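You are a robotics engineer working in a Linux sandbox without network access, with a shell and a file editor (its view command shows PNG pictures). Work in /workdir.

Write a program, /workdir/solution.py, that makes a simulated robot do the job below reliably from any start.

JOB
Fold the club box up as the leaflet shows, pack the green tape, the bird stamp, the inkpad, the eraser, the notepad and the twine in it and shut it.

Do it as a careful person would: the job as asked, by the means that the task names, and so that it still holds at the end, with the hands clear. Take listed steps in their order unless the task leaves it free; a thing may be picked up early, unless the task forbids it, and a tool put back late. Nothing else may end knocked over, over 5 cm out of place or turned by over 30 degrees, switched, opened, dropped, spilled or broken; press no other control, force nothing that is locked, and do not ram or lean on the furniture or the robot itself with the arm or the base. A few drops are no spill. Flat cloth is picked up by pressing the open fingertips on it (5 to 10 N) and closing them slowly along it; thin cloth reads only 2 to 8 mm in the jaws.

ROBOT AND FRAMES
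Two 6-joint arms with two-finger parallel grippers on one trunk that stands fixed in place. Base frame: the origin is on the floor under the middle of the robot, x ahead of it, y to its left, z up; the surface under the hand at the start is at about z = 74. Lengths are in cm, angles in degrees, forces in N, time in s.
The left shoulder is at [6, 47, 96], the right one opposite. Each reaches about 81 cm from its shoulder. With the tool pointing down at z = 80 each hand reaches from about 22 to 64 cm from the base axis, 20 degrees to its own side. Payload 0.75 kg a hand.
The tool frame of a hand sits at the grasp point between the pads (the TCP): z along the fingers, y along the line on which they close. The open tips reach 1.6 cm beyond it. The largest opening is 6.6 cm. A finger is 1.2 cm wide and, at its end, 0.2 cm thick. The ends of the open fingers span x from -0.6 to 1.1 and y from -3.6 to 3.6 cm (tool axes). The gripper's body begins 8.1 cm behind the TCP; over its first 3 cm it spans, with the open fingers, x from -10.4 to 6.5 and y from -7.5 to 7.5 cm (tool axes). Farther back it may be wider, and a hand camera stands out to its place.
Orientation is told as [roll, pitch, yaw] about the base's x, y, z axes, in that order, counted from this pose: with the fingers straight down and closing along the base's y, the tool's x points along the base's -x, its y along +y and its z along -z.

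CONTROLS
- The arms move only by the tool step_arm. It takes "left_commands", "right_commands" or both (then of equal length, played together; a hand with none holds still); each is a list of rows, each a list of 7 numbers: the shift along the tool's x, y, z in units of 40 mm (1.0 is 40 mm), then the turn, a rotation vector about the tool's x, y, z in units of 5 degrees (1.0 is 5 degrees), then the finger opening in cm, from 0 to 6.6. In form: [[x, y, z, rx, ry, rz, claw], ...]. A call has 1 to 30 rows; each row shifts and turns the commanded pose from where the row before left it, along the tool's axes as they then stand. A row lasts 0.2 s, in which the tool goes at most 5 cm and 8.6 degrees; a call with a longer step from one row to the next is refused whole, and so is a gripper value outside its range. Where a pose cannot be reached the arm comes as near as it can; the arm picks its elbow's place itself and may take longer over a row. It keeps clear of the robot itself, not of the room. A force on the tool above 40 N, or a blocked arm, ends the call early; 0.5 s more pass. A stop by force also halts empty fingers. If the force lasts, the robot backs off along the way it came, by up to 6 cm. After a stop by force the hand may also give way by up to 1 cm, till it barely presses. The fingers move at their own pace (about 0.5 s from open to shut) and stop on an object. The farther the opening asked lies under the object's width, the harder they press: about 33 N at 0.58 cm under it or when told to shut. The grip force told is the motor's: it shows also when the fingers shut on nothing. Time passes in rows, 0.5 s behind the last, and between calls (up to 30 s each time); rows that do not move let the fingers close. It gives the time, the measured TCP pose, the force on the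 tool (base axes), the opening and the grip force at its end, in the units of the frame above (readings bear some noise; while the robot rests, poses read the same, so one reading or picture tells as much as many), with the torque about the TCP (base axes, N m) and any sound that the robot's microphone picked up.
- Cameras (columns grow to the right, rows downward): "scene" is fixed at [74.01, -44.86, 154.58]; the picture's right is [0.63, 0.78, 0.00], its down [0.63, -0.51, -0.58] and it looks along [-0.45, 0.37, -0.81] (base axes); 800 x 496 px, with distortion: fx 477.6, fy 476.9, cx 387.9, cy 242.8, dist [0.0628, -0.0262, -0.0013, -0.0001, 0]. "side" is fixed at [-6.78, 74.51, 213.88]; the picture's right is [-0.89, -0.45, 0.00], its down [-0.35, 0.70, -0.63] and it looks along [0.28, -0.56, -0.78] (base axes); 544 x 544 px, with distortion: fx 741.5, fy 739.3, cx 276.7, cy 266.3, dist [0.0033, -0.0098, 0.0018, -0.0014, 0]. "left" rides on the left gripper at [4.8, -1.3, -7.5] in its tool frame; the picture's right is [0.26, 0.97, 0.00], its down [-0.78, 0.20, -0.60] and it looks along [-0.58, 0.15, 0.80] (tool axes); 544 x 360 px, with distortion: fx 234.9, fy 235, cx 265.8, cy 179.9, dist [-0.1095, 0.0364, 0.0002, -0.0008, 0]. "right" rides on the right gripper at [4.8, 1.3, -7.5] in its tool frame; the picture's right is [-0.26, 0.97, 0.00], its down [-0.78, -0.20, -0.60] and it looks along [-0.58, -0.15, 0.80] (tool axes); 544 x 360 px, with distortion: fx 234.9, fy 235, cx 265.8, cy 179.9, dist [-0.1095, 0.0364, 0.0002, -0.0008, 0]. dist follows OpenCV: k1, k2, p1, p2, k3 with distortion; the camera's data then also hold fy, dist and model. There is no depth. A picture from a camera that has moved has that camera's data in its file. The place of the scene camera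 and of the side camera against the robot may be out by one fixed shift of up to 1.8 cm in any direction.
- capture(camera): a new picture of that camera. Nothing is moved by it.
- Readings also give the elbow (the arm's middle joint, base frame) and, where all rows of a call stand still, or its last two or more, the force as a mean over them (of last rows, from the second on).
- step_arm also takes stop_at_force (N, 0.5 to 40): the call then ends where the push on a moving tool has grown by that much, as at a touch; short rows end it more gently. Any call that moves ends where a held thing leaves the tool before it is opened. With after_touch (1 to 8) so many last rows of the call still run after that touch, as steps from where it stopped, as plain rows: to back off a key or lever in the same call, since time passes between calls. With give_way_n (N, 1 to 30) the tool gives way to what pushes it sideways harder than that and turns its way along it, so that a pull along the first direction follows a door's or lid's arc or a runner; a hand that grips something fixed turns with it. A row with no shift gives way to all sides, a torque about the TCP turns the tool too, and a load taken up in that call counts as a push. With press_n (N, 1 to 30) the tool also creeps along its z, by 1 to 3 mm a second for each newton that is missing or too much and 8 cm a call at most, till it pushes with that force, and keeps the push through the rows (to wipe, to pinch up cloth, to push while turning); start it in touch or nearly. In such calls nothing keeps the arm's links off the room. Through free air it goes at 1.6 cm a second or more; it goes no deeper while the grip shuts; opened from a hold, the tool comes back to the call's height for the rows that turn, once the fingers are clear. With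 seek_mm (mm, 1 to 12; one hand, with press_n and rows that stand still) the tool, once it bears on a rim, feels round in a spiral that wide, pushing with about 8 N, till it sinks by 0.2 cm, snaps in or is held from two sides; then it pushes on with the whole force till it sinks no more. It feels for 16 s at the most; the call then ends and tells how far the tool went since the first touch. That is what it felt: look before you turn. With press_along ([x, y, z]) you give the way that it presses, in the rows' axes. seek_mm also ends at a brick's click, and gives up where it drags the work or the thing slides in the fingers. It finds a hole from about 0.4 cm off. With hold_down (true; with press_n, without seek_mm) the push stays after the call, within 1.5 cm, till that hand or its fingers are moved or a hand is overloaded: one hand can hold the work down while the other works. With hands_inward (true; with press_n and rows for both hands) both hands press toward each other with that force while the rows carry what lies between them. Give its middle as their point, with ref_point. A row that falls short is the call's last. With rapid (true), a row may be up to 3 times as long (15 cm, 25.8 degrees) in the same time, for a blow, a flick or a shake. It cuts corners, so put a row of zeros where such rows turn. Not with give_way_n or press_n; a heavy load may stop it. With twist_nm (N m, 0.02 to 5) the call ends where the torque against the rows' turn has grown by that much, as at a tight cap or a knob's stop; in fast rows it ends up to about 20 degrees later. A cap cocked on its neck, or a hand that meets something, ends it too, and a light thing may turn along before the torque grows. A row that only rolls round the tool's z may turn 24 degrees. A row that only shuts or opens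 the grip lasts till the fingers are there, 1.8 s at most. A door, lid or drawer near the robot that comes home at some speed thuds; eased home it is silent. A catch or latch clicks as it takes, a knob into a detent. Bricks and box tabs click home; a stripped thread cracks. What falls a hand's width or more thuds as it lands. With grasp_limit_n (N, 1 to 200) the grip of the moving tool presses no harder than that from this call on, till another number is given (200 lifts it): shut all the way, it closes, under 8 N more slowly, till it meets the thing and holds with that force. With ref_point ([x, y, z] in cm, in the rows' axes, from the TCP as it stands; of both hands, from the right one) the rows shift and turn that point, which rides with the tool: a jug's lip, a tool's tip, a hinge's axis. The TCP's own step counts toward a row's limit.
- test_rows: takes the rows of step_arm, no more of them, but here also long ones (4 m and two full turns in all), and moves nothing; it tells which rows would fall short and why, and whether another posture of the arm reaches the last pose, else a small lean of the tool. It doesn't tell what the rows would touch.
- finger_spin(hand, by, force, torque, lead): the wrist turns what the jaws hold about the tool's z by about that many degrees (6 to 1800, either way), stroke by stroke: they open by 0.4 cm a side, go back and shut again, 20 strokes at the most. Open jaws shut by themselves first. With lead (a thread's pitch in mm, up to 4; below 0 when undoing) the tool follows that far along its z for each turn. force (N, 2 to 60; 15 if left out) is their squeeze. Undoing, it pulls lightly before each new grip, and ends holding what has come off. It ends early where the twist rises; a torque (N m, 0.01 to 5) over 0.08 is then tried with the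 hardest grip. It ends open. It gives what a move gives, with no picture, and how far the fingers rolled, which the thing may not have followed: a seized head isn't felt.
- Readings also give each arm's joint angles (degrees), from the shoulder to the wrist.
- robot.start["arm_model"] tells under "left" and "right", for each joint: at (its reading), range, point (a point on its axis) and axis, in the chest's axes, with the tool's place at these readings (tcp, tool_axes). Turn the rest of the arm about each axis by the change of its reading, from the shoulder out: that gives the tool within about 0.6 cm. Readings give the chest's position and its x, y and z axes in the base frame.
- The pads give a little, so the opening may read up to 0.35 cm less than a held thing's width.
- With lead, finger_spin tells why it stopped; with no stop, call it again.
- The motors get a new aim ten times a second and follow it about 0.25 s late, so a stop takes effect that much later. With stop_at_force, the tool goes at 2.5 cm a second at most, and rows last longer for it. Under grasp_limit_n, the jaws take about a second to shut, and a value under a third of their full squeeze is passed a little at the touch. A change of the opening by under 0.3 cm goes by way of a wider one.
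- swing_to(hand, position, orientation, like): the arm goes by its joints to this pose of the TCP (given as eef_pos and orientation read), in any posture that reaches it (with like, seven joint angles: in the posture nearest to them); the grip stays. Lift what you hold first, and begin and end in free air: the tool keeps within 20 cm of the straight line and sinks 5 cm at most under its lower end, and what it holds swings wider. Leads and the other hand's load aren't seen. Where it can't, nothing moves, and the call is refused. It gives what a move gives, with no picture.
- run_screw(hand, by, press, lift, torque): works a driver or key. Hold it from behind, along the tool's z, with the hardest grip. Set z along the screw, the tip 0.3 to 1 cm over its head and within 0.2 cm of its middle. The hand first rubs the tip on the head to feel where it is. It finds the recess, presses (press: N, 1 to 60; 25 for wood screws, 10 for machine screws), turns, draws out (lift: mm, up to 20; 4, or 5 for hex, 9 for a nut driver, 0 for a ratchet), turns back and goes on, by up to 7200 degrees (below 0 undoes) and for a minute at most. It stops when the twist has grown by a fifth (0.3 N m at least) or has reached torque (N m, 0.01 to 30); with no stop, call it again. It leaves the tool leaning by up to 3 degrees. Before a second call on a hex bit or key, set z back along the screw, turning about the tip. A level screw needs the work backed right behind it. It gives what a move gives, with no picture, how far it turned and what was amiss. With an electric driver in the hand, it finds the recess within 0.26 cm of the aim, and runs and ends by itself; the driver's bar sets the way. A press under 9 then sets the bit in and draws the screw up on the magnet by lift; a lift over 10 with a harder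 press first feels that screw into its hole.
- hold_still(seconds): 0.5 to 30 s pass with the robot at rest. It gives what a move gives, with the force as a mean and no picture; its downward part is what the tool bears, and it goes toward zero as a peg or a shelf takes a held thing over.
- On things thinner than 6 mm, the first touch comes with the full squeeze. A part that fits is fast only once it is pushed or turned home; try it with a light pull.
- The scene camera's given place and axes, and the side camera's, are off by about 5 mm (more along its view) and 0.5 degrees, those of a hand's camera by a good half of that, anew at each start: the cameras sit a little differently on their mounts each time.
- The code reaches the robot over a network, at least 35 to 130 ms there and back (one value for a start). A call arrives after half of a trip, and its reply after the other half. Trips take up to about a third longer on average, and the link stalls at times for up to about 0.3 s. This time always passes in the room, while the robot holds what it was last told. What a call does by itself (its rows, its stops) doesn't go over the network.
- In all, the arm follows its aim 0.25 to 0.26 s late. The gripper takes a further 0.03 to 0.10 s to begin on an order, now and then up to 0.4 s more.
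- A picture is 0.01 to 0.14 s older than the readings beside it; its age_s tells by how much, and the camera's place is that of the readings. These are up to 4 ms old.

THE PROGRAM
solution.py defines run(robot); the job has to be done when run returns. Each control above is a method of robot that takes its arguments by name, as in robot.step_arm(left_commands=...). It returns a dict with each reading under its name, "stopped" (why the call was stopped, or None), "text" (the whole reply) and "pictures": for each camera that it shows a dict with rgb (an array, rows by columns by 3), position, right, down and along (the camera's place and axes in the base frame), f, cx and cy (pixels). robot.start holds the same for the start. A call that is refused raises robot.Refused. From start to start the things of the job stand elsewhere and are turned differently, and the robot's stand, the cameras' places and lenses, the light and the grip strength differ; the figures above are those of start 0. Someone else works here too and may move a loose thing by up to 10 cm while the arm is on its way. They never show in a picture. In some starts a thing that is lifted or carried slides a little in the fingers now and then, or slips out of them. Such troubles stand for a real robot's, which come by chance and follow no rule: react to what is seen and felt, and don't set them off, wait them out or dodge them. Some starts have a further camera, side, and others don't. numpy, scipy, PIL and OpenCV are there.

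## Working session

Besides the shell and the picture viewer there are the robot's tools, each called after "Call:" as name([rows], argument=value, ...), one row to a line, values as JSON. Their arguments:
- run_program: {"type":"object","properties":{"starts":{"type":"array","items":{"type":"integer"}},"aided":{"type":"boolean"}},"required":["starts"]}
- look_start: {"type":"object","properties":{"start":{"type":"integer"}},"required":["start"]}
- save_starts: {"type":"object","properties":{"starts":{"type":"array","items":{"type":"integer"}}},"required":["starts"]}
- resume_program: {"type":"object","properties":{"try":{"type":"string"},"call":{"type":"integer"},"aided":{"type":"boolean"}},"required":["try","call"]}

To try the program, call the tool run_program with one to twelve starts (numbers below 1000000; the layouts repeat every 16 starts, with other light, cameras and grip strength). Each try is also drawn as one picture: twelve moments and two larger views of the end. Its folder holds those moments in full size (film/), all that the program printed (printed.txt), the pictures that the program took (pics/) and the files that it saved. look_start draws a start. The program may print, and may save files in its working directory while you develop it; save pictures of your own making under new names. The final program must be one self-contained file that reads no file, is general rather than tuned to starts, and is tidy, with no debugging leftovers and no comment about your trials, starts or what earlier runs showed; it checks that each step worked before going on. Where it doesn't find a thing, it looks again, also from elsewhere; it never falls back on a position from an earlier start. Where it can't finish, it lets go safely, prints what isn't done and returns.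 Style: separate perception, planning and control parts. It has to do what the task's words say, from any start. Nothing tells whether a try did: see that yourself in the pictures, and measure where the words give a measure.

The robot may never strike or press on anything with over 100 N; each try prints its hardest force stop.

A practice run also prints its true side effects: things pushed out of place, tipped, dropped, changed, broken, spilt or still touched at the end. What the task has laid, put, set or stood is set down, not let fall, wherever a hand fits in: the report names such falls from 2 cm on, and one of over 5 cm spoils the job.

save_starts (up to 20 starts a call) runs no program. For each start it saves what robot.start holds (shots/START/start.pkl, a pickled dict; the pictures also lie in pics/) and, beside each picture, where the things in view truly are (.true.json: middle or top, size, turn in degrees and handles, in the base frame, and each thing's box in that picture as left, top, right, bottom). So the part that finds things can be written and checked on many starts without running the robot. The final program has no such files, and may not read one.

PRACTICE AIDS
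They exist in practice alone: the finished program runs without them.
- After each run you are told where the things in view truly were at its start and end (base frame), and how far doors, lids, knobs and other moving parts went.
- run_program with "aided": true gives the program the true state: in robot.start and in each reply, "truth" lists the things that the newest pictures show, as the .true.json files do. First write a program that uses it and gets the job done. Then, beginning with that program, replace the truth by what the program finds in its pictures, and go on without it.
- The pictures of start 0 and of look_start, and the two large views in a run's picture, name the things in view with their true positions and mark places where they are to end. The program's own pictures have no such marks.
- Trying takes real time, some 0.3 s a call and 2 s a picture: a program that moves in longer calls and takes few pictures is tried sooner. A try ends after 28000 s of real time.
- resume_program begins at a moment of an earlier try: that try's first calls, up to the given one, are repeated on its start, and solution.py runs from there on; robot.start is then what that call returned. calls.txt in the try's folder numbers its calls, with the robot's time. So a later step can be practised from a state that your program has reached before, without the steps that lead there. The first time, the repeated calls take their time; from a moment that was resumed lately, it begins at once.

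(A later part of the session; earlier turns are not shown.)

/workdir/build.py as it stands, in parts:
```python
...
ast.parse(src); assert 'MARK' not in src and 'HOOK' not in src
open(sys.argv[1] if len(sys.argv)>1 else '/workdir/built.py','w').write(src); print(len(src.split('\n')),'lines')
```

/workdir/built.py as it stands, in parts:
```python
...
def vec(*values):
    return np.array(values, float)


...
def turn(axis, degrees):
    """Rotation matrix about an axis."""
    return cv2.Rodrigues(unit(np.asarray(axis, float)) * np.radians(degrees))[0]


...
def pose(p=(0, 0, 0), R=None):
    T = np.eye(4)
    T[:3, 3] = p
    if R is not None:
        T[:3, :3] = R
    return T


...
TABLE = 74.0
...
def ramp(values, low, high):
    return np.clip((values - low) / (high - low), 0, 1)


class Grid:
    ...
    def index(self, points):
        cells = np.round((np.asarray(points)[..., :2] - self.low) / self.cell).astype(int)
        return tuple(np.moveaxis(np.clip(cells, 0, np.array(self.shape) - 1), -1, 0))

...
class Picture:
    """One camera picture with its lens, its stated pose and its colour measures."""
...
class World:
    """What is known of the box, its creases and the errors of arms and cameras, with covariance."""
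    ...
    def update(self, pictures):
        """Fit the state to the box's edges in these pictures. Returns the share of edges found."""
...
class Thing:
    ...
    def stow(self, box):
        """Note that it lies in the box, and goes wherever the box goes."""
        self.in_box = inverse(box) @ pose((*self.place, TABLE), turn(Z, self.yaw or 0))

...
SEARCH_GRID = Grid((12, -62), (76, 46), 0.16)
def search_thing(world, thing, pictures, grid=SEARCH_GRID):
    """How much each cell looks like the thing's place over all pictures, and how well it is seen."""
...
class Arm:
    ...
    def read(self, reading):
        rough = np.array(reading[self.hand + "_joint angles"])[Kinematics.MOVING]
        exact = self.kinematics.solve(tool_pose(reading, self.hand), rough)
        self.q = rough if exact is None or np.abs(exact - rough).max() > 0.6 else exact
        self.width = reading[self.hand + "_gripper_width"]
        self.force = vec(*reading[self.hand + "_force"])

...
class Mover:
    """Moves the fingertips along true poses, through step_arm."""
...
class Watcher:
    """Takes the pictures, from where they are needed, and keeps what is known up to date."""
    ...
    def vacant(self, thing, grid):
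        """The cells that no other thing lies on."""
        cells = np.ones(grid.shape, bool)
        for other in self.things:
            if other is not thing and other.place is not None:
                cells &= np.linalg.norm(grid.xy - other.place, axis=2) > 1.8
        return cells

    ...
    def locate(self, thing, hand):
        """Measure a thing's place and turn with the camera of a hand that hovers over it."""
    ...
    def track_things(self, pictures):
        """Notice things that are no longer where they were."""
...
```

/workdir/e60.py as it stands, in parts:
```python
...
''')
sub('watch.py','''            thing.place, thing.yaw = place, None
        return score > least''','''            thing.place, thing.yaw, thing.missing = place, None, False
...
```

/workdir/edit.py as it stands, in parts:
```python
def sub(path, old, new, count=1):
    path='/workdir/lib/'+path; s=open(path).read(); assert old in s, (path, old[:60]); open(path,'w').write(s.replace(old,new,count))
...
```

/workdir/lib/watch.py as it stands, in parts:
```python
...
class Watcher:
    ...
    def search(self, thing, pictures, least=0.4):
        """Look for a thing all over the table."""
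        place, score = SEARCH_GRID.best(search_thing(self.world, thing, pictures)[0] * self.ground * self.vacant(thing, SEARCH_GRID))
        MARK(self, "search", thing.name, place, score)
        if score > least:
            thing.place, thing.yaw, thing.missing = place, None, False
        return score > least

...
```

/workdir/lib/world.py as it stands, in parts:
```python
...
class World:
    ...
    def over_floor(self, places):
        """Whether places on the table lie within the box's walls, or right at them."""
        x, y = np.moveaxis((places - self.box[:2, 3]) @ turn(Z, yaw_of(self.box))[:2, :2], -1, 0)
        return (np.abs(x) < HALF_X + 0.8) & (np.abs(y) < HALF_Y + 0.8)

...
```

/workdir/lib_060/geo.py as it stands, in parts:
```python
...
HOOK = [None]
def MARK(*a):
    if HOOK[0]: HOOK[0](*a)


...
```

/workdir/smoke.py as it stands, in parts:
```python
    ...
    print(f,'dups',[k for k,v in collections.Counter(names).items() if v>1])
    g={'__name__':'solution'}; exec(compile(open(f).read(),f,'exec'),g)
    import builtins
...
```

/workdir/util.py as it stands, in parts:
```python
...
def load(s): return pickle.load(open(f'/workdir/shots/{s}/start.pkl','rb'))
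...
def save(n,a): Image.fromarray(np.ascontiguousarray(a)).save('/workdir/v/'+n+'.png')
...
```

```bash
cd /workdir && timeout 150 python dry.py 16 2>&1 | tail -24 | cut -c1-220
```

```text
     green tape left -60 12 [28. 16.] -90 None
     eraser left -42 12 [40.  20.5] -3 None
    slid right [ 38.83 -12.04   6.08] [39.5 -5.9]
16 laying the blank out 56s cpu 5 reach 9.9 plat 3.5 body 7.4 hands 3.3 room 1.8 q4 8.7 things 6.0
16 folding the sides 82s cpu 5 reach 3.1 plat 11.2 body 3.7 hands 5.1 room 5.1 q4 22.9 things 2.7
16 folding the ears 129s cpu 9 reach 4.0 plat 2.9 body 5.2 hands 4.3 room 6.3 q4 22.4 things 6.7
16 raising the front wall 47s cpu 2 reach 5.8 plat 1.6 body 8.0 hands 4.9 room 6.3 q4 22.4 things 8.2
16 rolling the front wall over 41s cpu 3 reach 4.5 plat 6.0 body 4.9 hands 2.1 room 6.3 q4 22.3 things 8.3
16 folding the back wall 33s cpu 2 reach 3.0 plat 4.0 body 3.8 hands 3.7 room 6.3 q4 32.4 things 8.5
16 folding the lid's flap 43s cpu 2 reach 5.6 plat 9.9 body 3.1 hands 3.6 room 0.6 q4 32.4 things 6.4
16 folding the lid's wings 81s cpu 4 reach 1.9 plat 12.2 body 3.7 hands 5.9 room 4.7 q4 30.7 things 2.2
16 setting the box on its floor 15s cpu 2 reach 13.8 plat 3.2 body 10.8 hands 20.0 room 18.9 q4 39.7 things 12.6
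     green tape left -90 12 [34.   3.4] -3 front left
     bird stamp right -75 12 [37.9 -6.4] -3 back right
     inkpad right 60 12 [33.5 -6.2] -3 front right
     eraser left 10 12 [38.1 -1.8] -3 back middle
     notepad left -13 12 [38.4  3. ] -3 back left
     twine right 0 12 [33.7 -1.4] -3 front middle
16 packing the things 128s cpu 16 reach 4.1 plat 3.5 body 8.7 hands 10.5 room 2.0 q4 25.2
16 shutting the lid 61s cpu 2 reach 5.6 plat 3.8 body 4.2 hands 3.3 room 2.5 q4 13.1 things 2.6
```

```bash
cd /workdir && python build.py && python smoke.py built.py 2>&1 | cut -c1-120; cat > t60.py <<'E'
import pickle,json,numpy as np,glob,os
from PIL import Image
g={'__name__':'solution'}; exec(open('built.py').read(),g); globals().update({k:v for k,v in g.items() if not k.startswith('__')})
st=pickle.load(open('shots/424/start.pkl','rb')); W=World(st); M=Mover(None,W,st); Wa=Watcher(W,M,st)
d='runs/060_start424/pics/'
def pic(n):
    c=json.load(open(d+n+'.json')); c['rgb']=np.array(Image.open(d+n+'.png').convert('RGB')); return Picture(n.split('_')[1],c)
W.camera_pose=lambda p,x=None:p.stated
Wa.ground=np.ones(SEARCH_GRID.shape)
type(W).box=property(lambda s:pose((35.5,-1.7,TABLE),turn(Z,-3)))
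for t,p in zip(Wa.things,[(34,3.4),(37.9,-6.4),(33.5,-6.2),(38.1,-1.8),(38.4,3)]): t.place=vec(*p); t.brought=True; t.stow(W.box)
tw=Wa.things[-1]
for names in (['835_left','836_right','837_scene','838_side'],['839_left','840_right','841_scene','842_side'],['1212_left','1213_right','1214_scene','1215_side']):
    P=[pic(n) for n in names]; s=search_thing(W,tw,P)[0]
    for b in (True,False):
        tw.brought=b; pl,sc=SEARCH_GRID.best(s*Wa.vacant(tw,SEARCH_GRID)); print(names[0],'old' if b else 'new',pl.round(1),round(float(sc),2),'| at true place',round(float(s[SEARCH_GRID.index(vec(21.7,-39))]),2))
tw.place=vec(28.9,-33.6); tw.brought=False
class Mv: 
    def picture(s,h): return pic('823_right')
Wa.mover=Mv(); print('locate',Wa.locate(tw,'right'),tw.place)
Wa.track_things(P); print(tw.place, W.over_floor(vec(33.7,-1.4)),W.over_floor(vec(28,-30)))
ims=[Image.open(d+n+'.png').convert('RGB') for n in ('819_scene','837_scene','838_side')]
O=Image.new('RGB',(sum(i.width for i in ims),544)); x=0
for i in ims: O.paste(i,(x,0)); x+=i.width
O.save('m424b.png')
E
python t60.py; python - <<'E'
import glob,os,numpy as np,cv2
from PIL import Image, ImageDraw
g={'__name__':'solution'}; exec(open('built.py').read(),g)
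import json
S=(416,417,418,419,421,423,424,426,427,428,429,431)
M=Image.new('RGB',(500*4,330*3))
for k,s in enumerate(S):
    fs=glob.glob(f'runs/060_start{s}/pics/*_right.png')+glob.glob(f'runs/060_start{s}/pics/*_left.png')
    fs=sorted(fs,key=lambda f:int(os.path.basename(f).split('_')[0]))[-45:]
    best=None
    for f in fs:
        c=json.load(open(f[:-4]+'.json')); p=np.array([35,-1.5,75])-c['position']; 
        e=np.array(c['position'])
        if np.hypot(e[0]-35,e[1]+1.5)<13 and e[2]>86 and p@c['along']/np.linalg.norm(p)>.8: best=f
    im=Image.open(best).convert('RGB').resize((500,330)); ImageDraw.Draw(im).text((4,4),f'{s} {os.path.basename(best)}',fill=(0,255,255)); M.paste(im,(500*(k%4),330*(k//4)))
M.save('m060.png')
E
```

```text
2403 lines
cat: log.txt: No such file or directory
built.py dups []
undefined set()
Stopped, as no. Not done: finding the box and the things, laying the blank out, folding the sides, folding the ears, rai
835_left old [38.2 -9. ] 0.72 | at true place 0.59
835_left new [28.5 43.8] 0.7 | at true place 0.59
839_left old [38.2 -9. ] 0.72 | at true place 0.61
839_left new [ 21.4 -39.3] 0.65 | at true place 0.61
1212_left old [28.5 43.8] 0.68 | at true place 0.64
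1212_left new [28.5 43.8] 0.68 | at true place 0.64
locate True [ 28.95 -33.85]
[ 21.51 -39.21] True False
Traceback (most recent call last):
    fp.seek(0)
    ^^^^^^^
AttributeError: 'NoneType' object has no attribute 'seek'

During handling of the above exception, another exception occurred:

Traceback (most recent call last):
  File "<stdin>", line 15, in <module>
AttributeError: 'NoneType' object has no attribute 'read'
```

View /workdir/m424b.png

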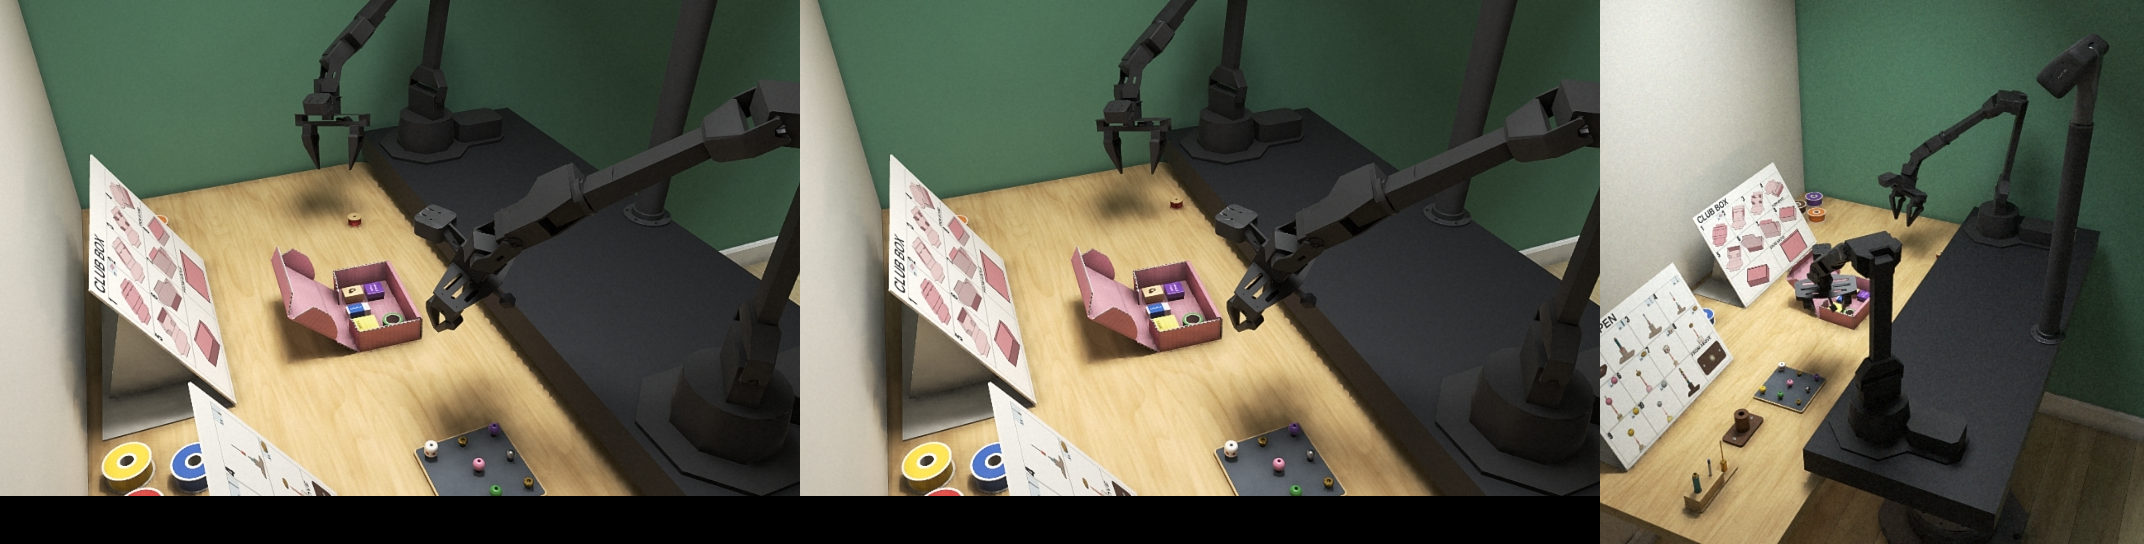

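View /workdir/m060.png

```text
The path /workdir/m060.png does not exist. Please provide a valid path.
```

```bash
cd /workdir && grep -n "^def ramp" -A3 lib/*.py; python - <<'E'
from edit import *
sub('watch.py','''        """Look for a thing all over the table."""
        place, score = SEARCH_GRID.best(search_thing(self.world, thing, pictures)[0] * self.ground * self.vacant(thing, SEARCH_GRID))
''','''        """Look for a thing all over the table, but first near where it last was."""
        likely = self.ground * self.vacant(thing, SEARCH_GRID)
        if thing.place is not None:
            likely = likely * (1 - 0.2 * ramp(np.linalg.norm(SEARCH_GRID.xy - thing.place, axis=2), 12, 20))
        place, score = SEARCH_GRID.best(search_thing(self.world, thing, pictures)[0] * likely)
''')
E
python build.py && python smoke.py built.py 2>&1 | cut -c1-120; cat >> t60.py <<'E'
for names in (['835_left','836_right','837_scene','838_side'],['839_left','840_right','841_scene','842_side'],['1212_left','1213_right','1214_scene','1215_side']):
    tw.place=vec(28.9,-33.7); tw.brought=False; print('search',Wa.search(tw,[pic(n) for n in names],0.55),tw.place.round(1))
tw.place=None; print('no place',Wa.search(tw,[pic(n) for n in ('817_left','818_right','819_scene','820_side')]),tw.place)
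E
python t60.py | tail -4; python - <<'E'
import glob,os,numpy as np,cv2,json
from PIL import Image, ImageDraw
S=(416,417,418,419,421,423,424,426,427,428,429,431)
M=Image.new('RGB',(500*4,330*3))
for k,s in enumerate(S):
    fs=glob.glob(f'runs/060_start{s}/pics/*_right.png')+glob.glob(f'runs/060_start{s}/pics/*_left.png')
    fs=sorted(fs,key=lambda f:int(os.path.basename(f).split('_')[0]))
    best=fs[-1]
    for f in fs[-110:]:
        c=json.load(open(f[:-4]+'.json')); e=np.array(c['position']); a=np.array(c['along'])
        hit=e+a*(75-e[2])/a[2]
        if np.hypot(e[0]-35,e[1]+1.5)<14 and e[2]<93 and np.hypot(hit[0]-35,hit[1]+1.5)<14:
            hsv=cv2.cvtColor(np.array(Image.open(f).convert('RGB')),cv2.COLOR_RGB2HSV)
            if ((hsv[...,0]>100)&(hsv[...,0]<140)&(hsv[...,1]>120)&(hsv[...,2]>70)).sum()>300: best=f
    im=Image.open(best).convert('RGB').resize((500,330)); ImageDraw.Draw(im).text((4,4),f'{s} {os.path.basename(best)}',fill=(0,255,255)); M.paste(im,(500*(k%4),330*(k//4)))
M.save('m060.png')
E
```

```text
lib/vision.py:12:def ramp(values, low, high):
lib/vision.py-13-    return np.clip((values - low) / (high - low), 0, 1)
lib/vision.py-14-
lib/vision.py-15-
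2406 lines
cat: log.txt: No such file or directory
built.py dups []
undefined set()
Stopped, as no. Not done: finding the box and the things, laying the blank out, folding the sides, folding the ears, rai
search True [ 21.4 -39.3]
search True [ 21.4 -39.3]
search True [ 21.4 -39.3]
no place True [28.48 43.76]
```

View /workdir/m060.png

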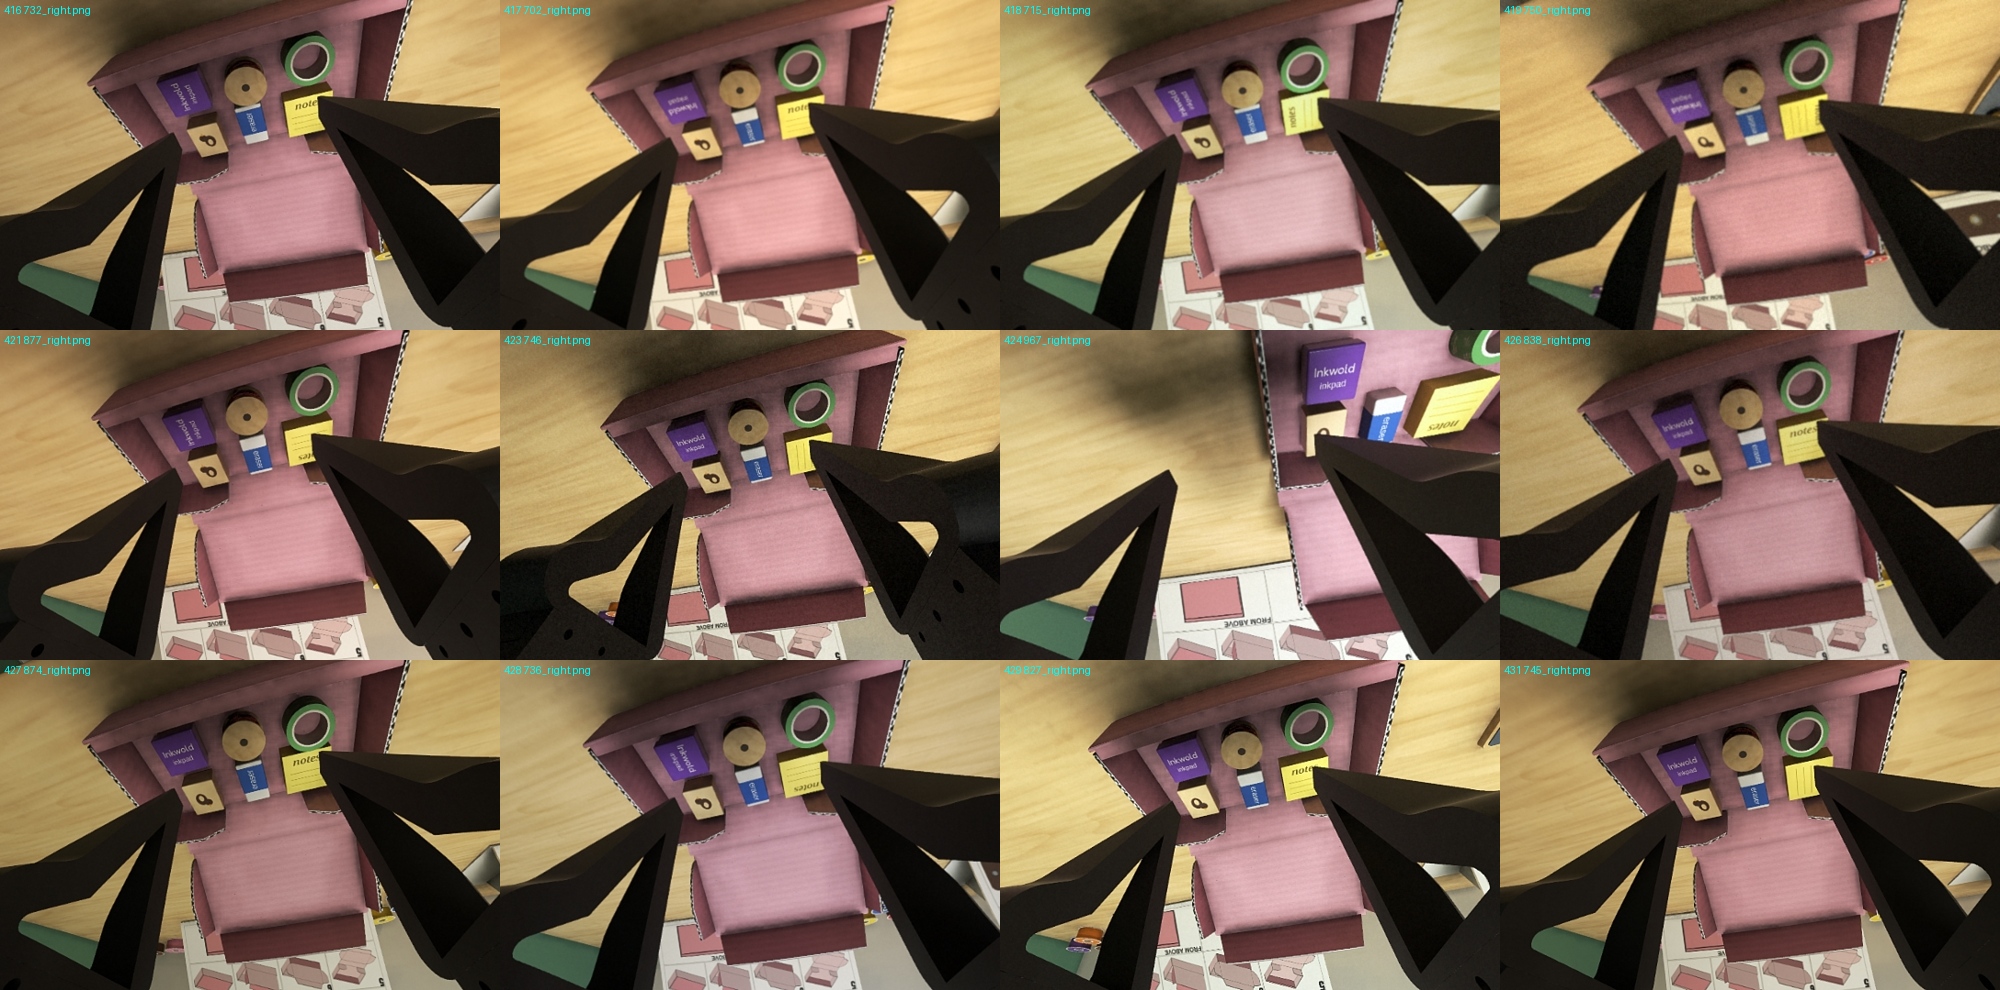

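```bash
cd /workdir && for n in 8 10 5 11; do (timeout 200 python dry.py $n > /tmp/dry$n.txt 2>&1 &) ; done; sleep 95; for n in 8 10 5 11; do echo "== $n: $(grep -c 'front \(left\|right\|middle\)$\|back \(left\|right\|middle\)$' /tmp/dry$n.txt) into slots"; grep -i "trouble\|error\|Traceback" /tmp/dry$n.txt; tail -1 /tmp/dry$n.txt | cut -c1-80; done; cp built.py solution.py; python smoke.py solution.py 2>&1 | cut -c1-80; diff built_060.py solution.py; grep -c "MARK\|HOOK\|pickle" solution.py
```

```text
== 8: 0 into slots
Traceback (most recent call last):
FileNotFoundError: [Errno 2] No such file or directory: 'data/survey8.pk'
FileNotFoundError: [Errno 2] No such file or directory: 'data/survey8.pk'
== 10: 0 into slots
Traceback (most recent call last):
FileNotFoundError: [Errno 2] No such file or directory: 'data/survey10.pk'
FileNotFoundError: [Errno 2] No such file or directory: 'data/survey10.pk'
== 5: 0 into slots
Traceback (most recent call last):
FileNotFoundError: [Errno 2] No such file or directory: 'data/survey5.pk'
FileNotFoundError: [Errno 2] No such file or directory: 'data/survey5.pk'
== 11: 0 into slots
Traceback (most recent call last):
FileNotFoundError: [Errno 2] No such file or directory: 'data/survey11.pk'
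FileNotFoundError: [Errno 2] No such file or directory: 'data/survey11.pk'
cat: log.txt: No such file or directory
solution.py dups []
undefined set()
Stopped, as no. Not done: finding the box and the things, laying the blank out, 
572a573,577
>     def over_floor(self, places):
>         """Whether places on the table lie within the box's walls, or right at them."""
>         x, y = np.moveaxis((places - self.box[:2, 3]) @ turn(Z, yaw_of(self.box))[:2, :2], -1, 0)
>         return (np.abs(x) < HALF_X + 0.8) & (np.abs(y) < HALF_Y + 0.8)
> 
843a849
>         self.brought = False              # whether a hand last left it over the box's floor
1086c1092
<         """Whether a thing lies in the box, clear of where the flap and the wings go in."""
---
>         """Whether a thing was put into the box and lies there, clear of where the flap and the wings go in."""
1088c1094,1095
<         return not thing.missing and x.min() > -4.45 - slack and x.max() < 5.6 + slack and np.abs(y).max() < 8.2 + slack
---
>         clear = x.min() > -4.45 - slack and x.max() < 5.6 + slack and np.abs(y).max() < 8.2 + slack
>         return thing.brought and not thing.missing and clear
1505c1512
<         """The cells that no other thing lies on."""
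---
>         """The cells that no other thing lies on; among the packed things only if it was brought there."""
1506a1514,1515
>         if not thing.brought and any(other.in_box is not None for other in self.things):
>             cells &= ~self.world.over_floor(grid.xy)
1513,1514c1522,1526
<         """Look for a thing all over the table."""
<         place, score = SEARCH_GRID.best(search_thing(self.world, thing, pictures)[0] * self.ground * self.vacant(thing, SEARCH_GRID))
---
>         """Look for a thing all over the table, but first near where it last was."""
>         likely = self.ground * self.vacant(thing, SEARCH_GRID)
>         if thing.place is not None:
>             likely = likely * (1 - 0.2 * ramp(np.linalg.norm(SEARCH_GRID.xy - thing.place, axis=2), 12, 20))
>         place, score = SEARCH_GRID.best(search_thing(self.world, thing, pictures)[0] * likely)
1666c1678
<         mover.carrying, thing.yaw = False, None
---
>         mover.carrying, thing.yaw, thing.brought = False, None, self.world.over_floor(thing.place)
0
```

```bash
cd /workdir && ls data/survey*; N=$(ls data/survey*.pk | sed 's/[^0-9]//g' | grep -v '^16$' | head -4); for n in $N; do timeout 200 python dry.py $n > /tmp/dry$n.txt 2>&1 & done; wait; for n in $N; do echo "== $n: $(grep -c 'front \(left\|right\|middle\)$\|back \(left\|right\|middle\)$' /tmp/dry$n.txt) into slots"; grep -i "trouble\|error\|Traceback\|cannot\|no free" /tmp/dry$n.txt; tail -1 /tmp/dry$n.txt | cut -c1-80; done; cmp built.py solution.py
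```

```text
data/survey16.pk
data/survey17.pk
data/survey23.pk
data/survey24.pk
data/survey26.pk
data/survey29.pk
== 17: 6 into slots
17 shutting the lid 61s cpu 5 reach 5.6 plat 3.8 body 4.2 hands 3.3 room 3.7 q4 
== 23: 6 into slots
23 shutting the lid 61s cpu 4 reach 5.6 plat 3.8 body 4.2 hands 3.3 room 4.0 q4 
== 24: 6 into slots
24 shutting the lid 61s cpu 5 reach 5.6 plat 3.8 body 4.2 hands 3.3 room 0.1 q4 
== 26: 6 into slots
26 shutting the lid 61s cpu 3 reach 5.6 plat 3.8 body 4.2 hands 3.3 room 3.3 q4 
```

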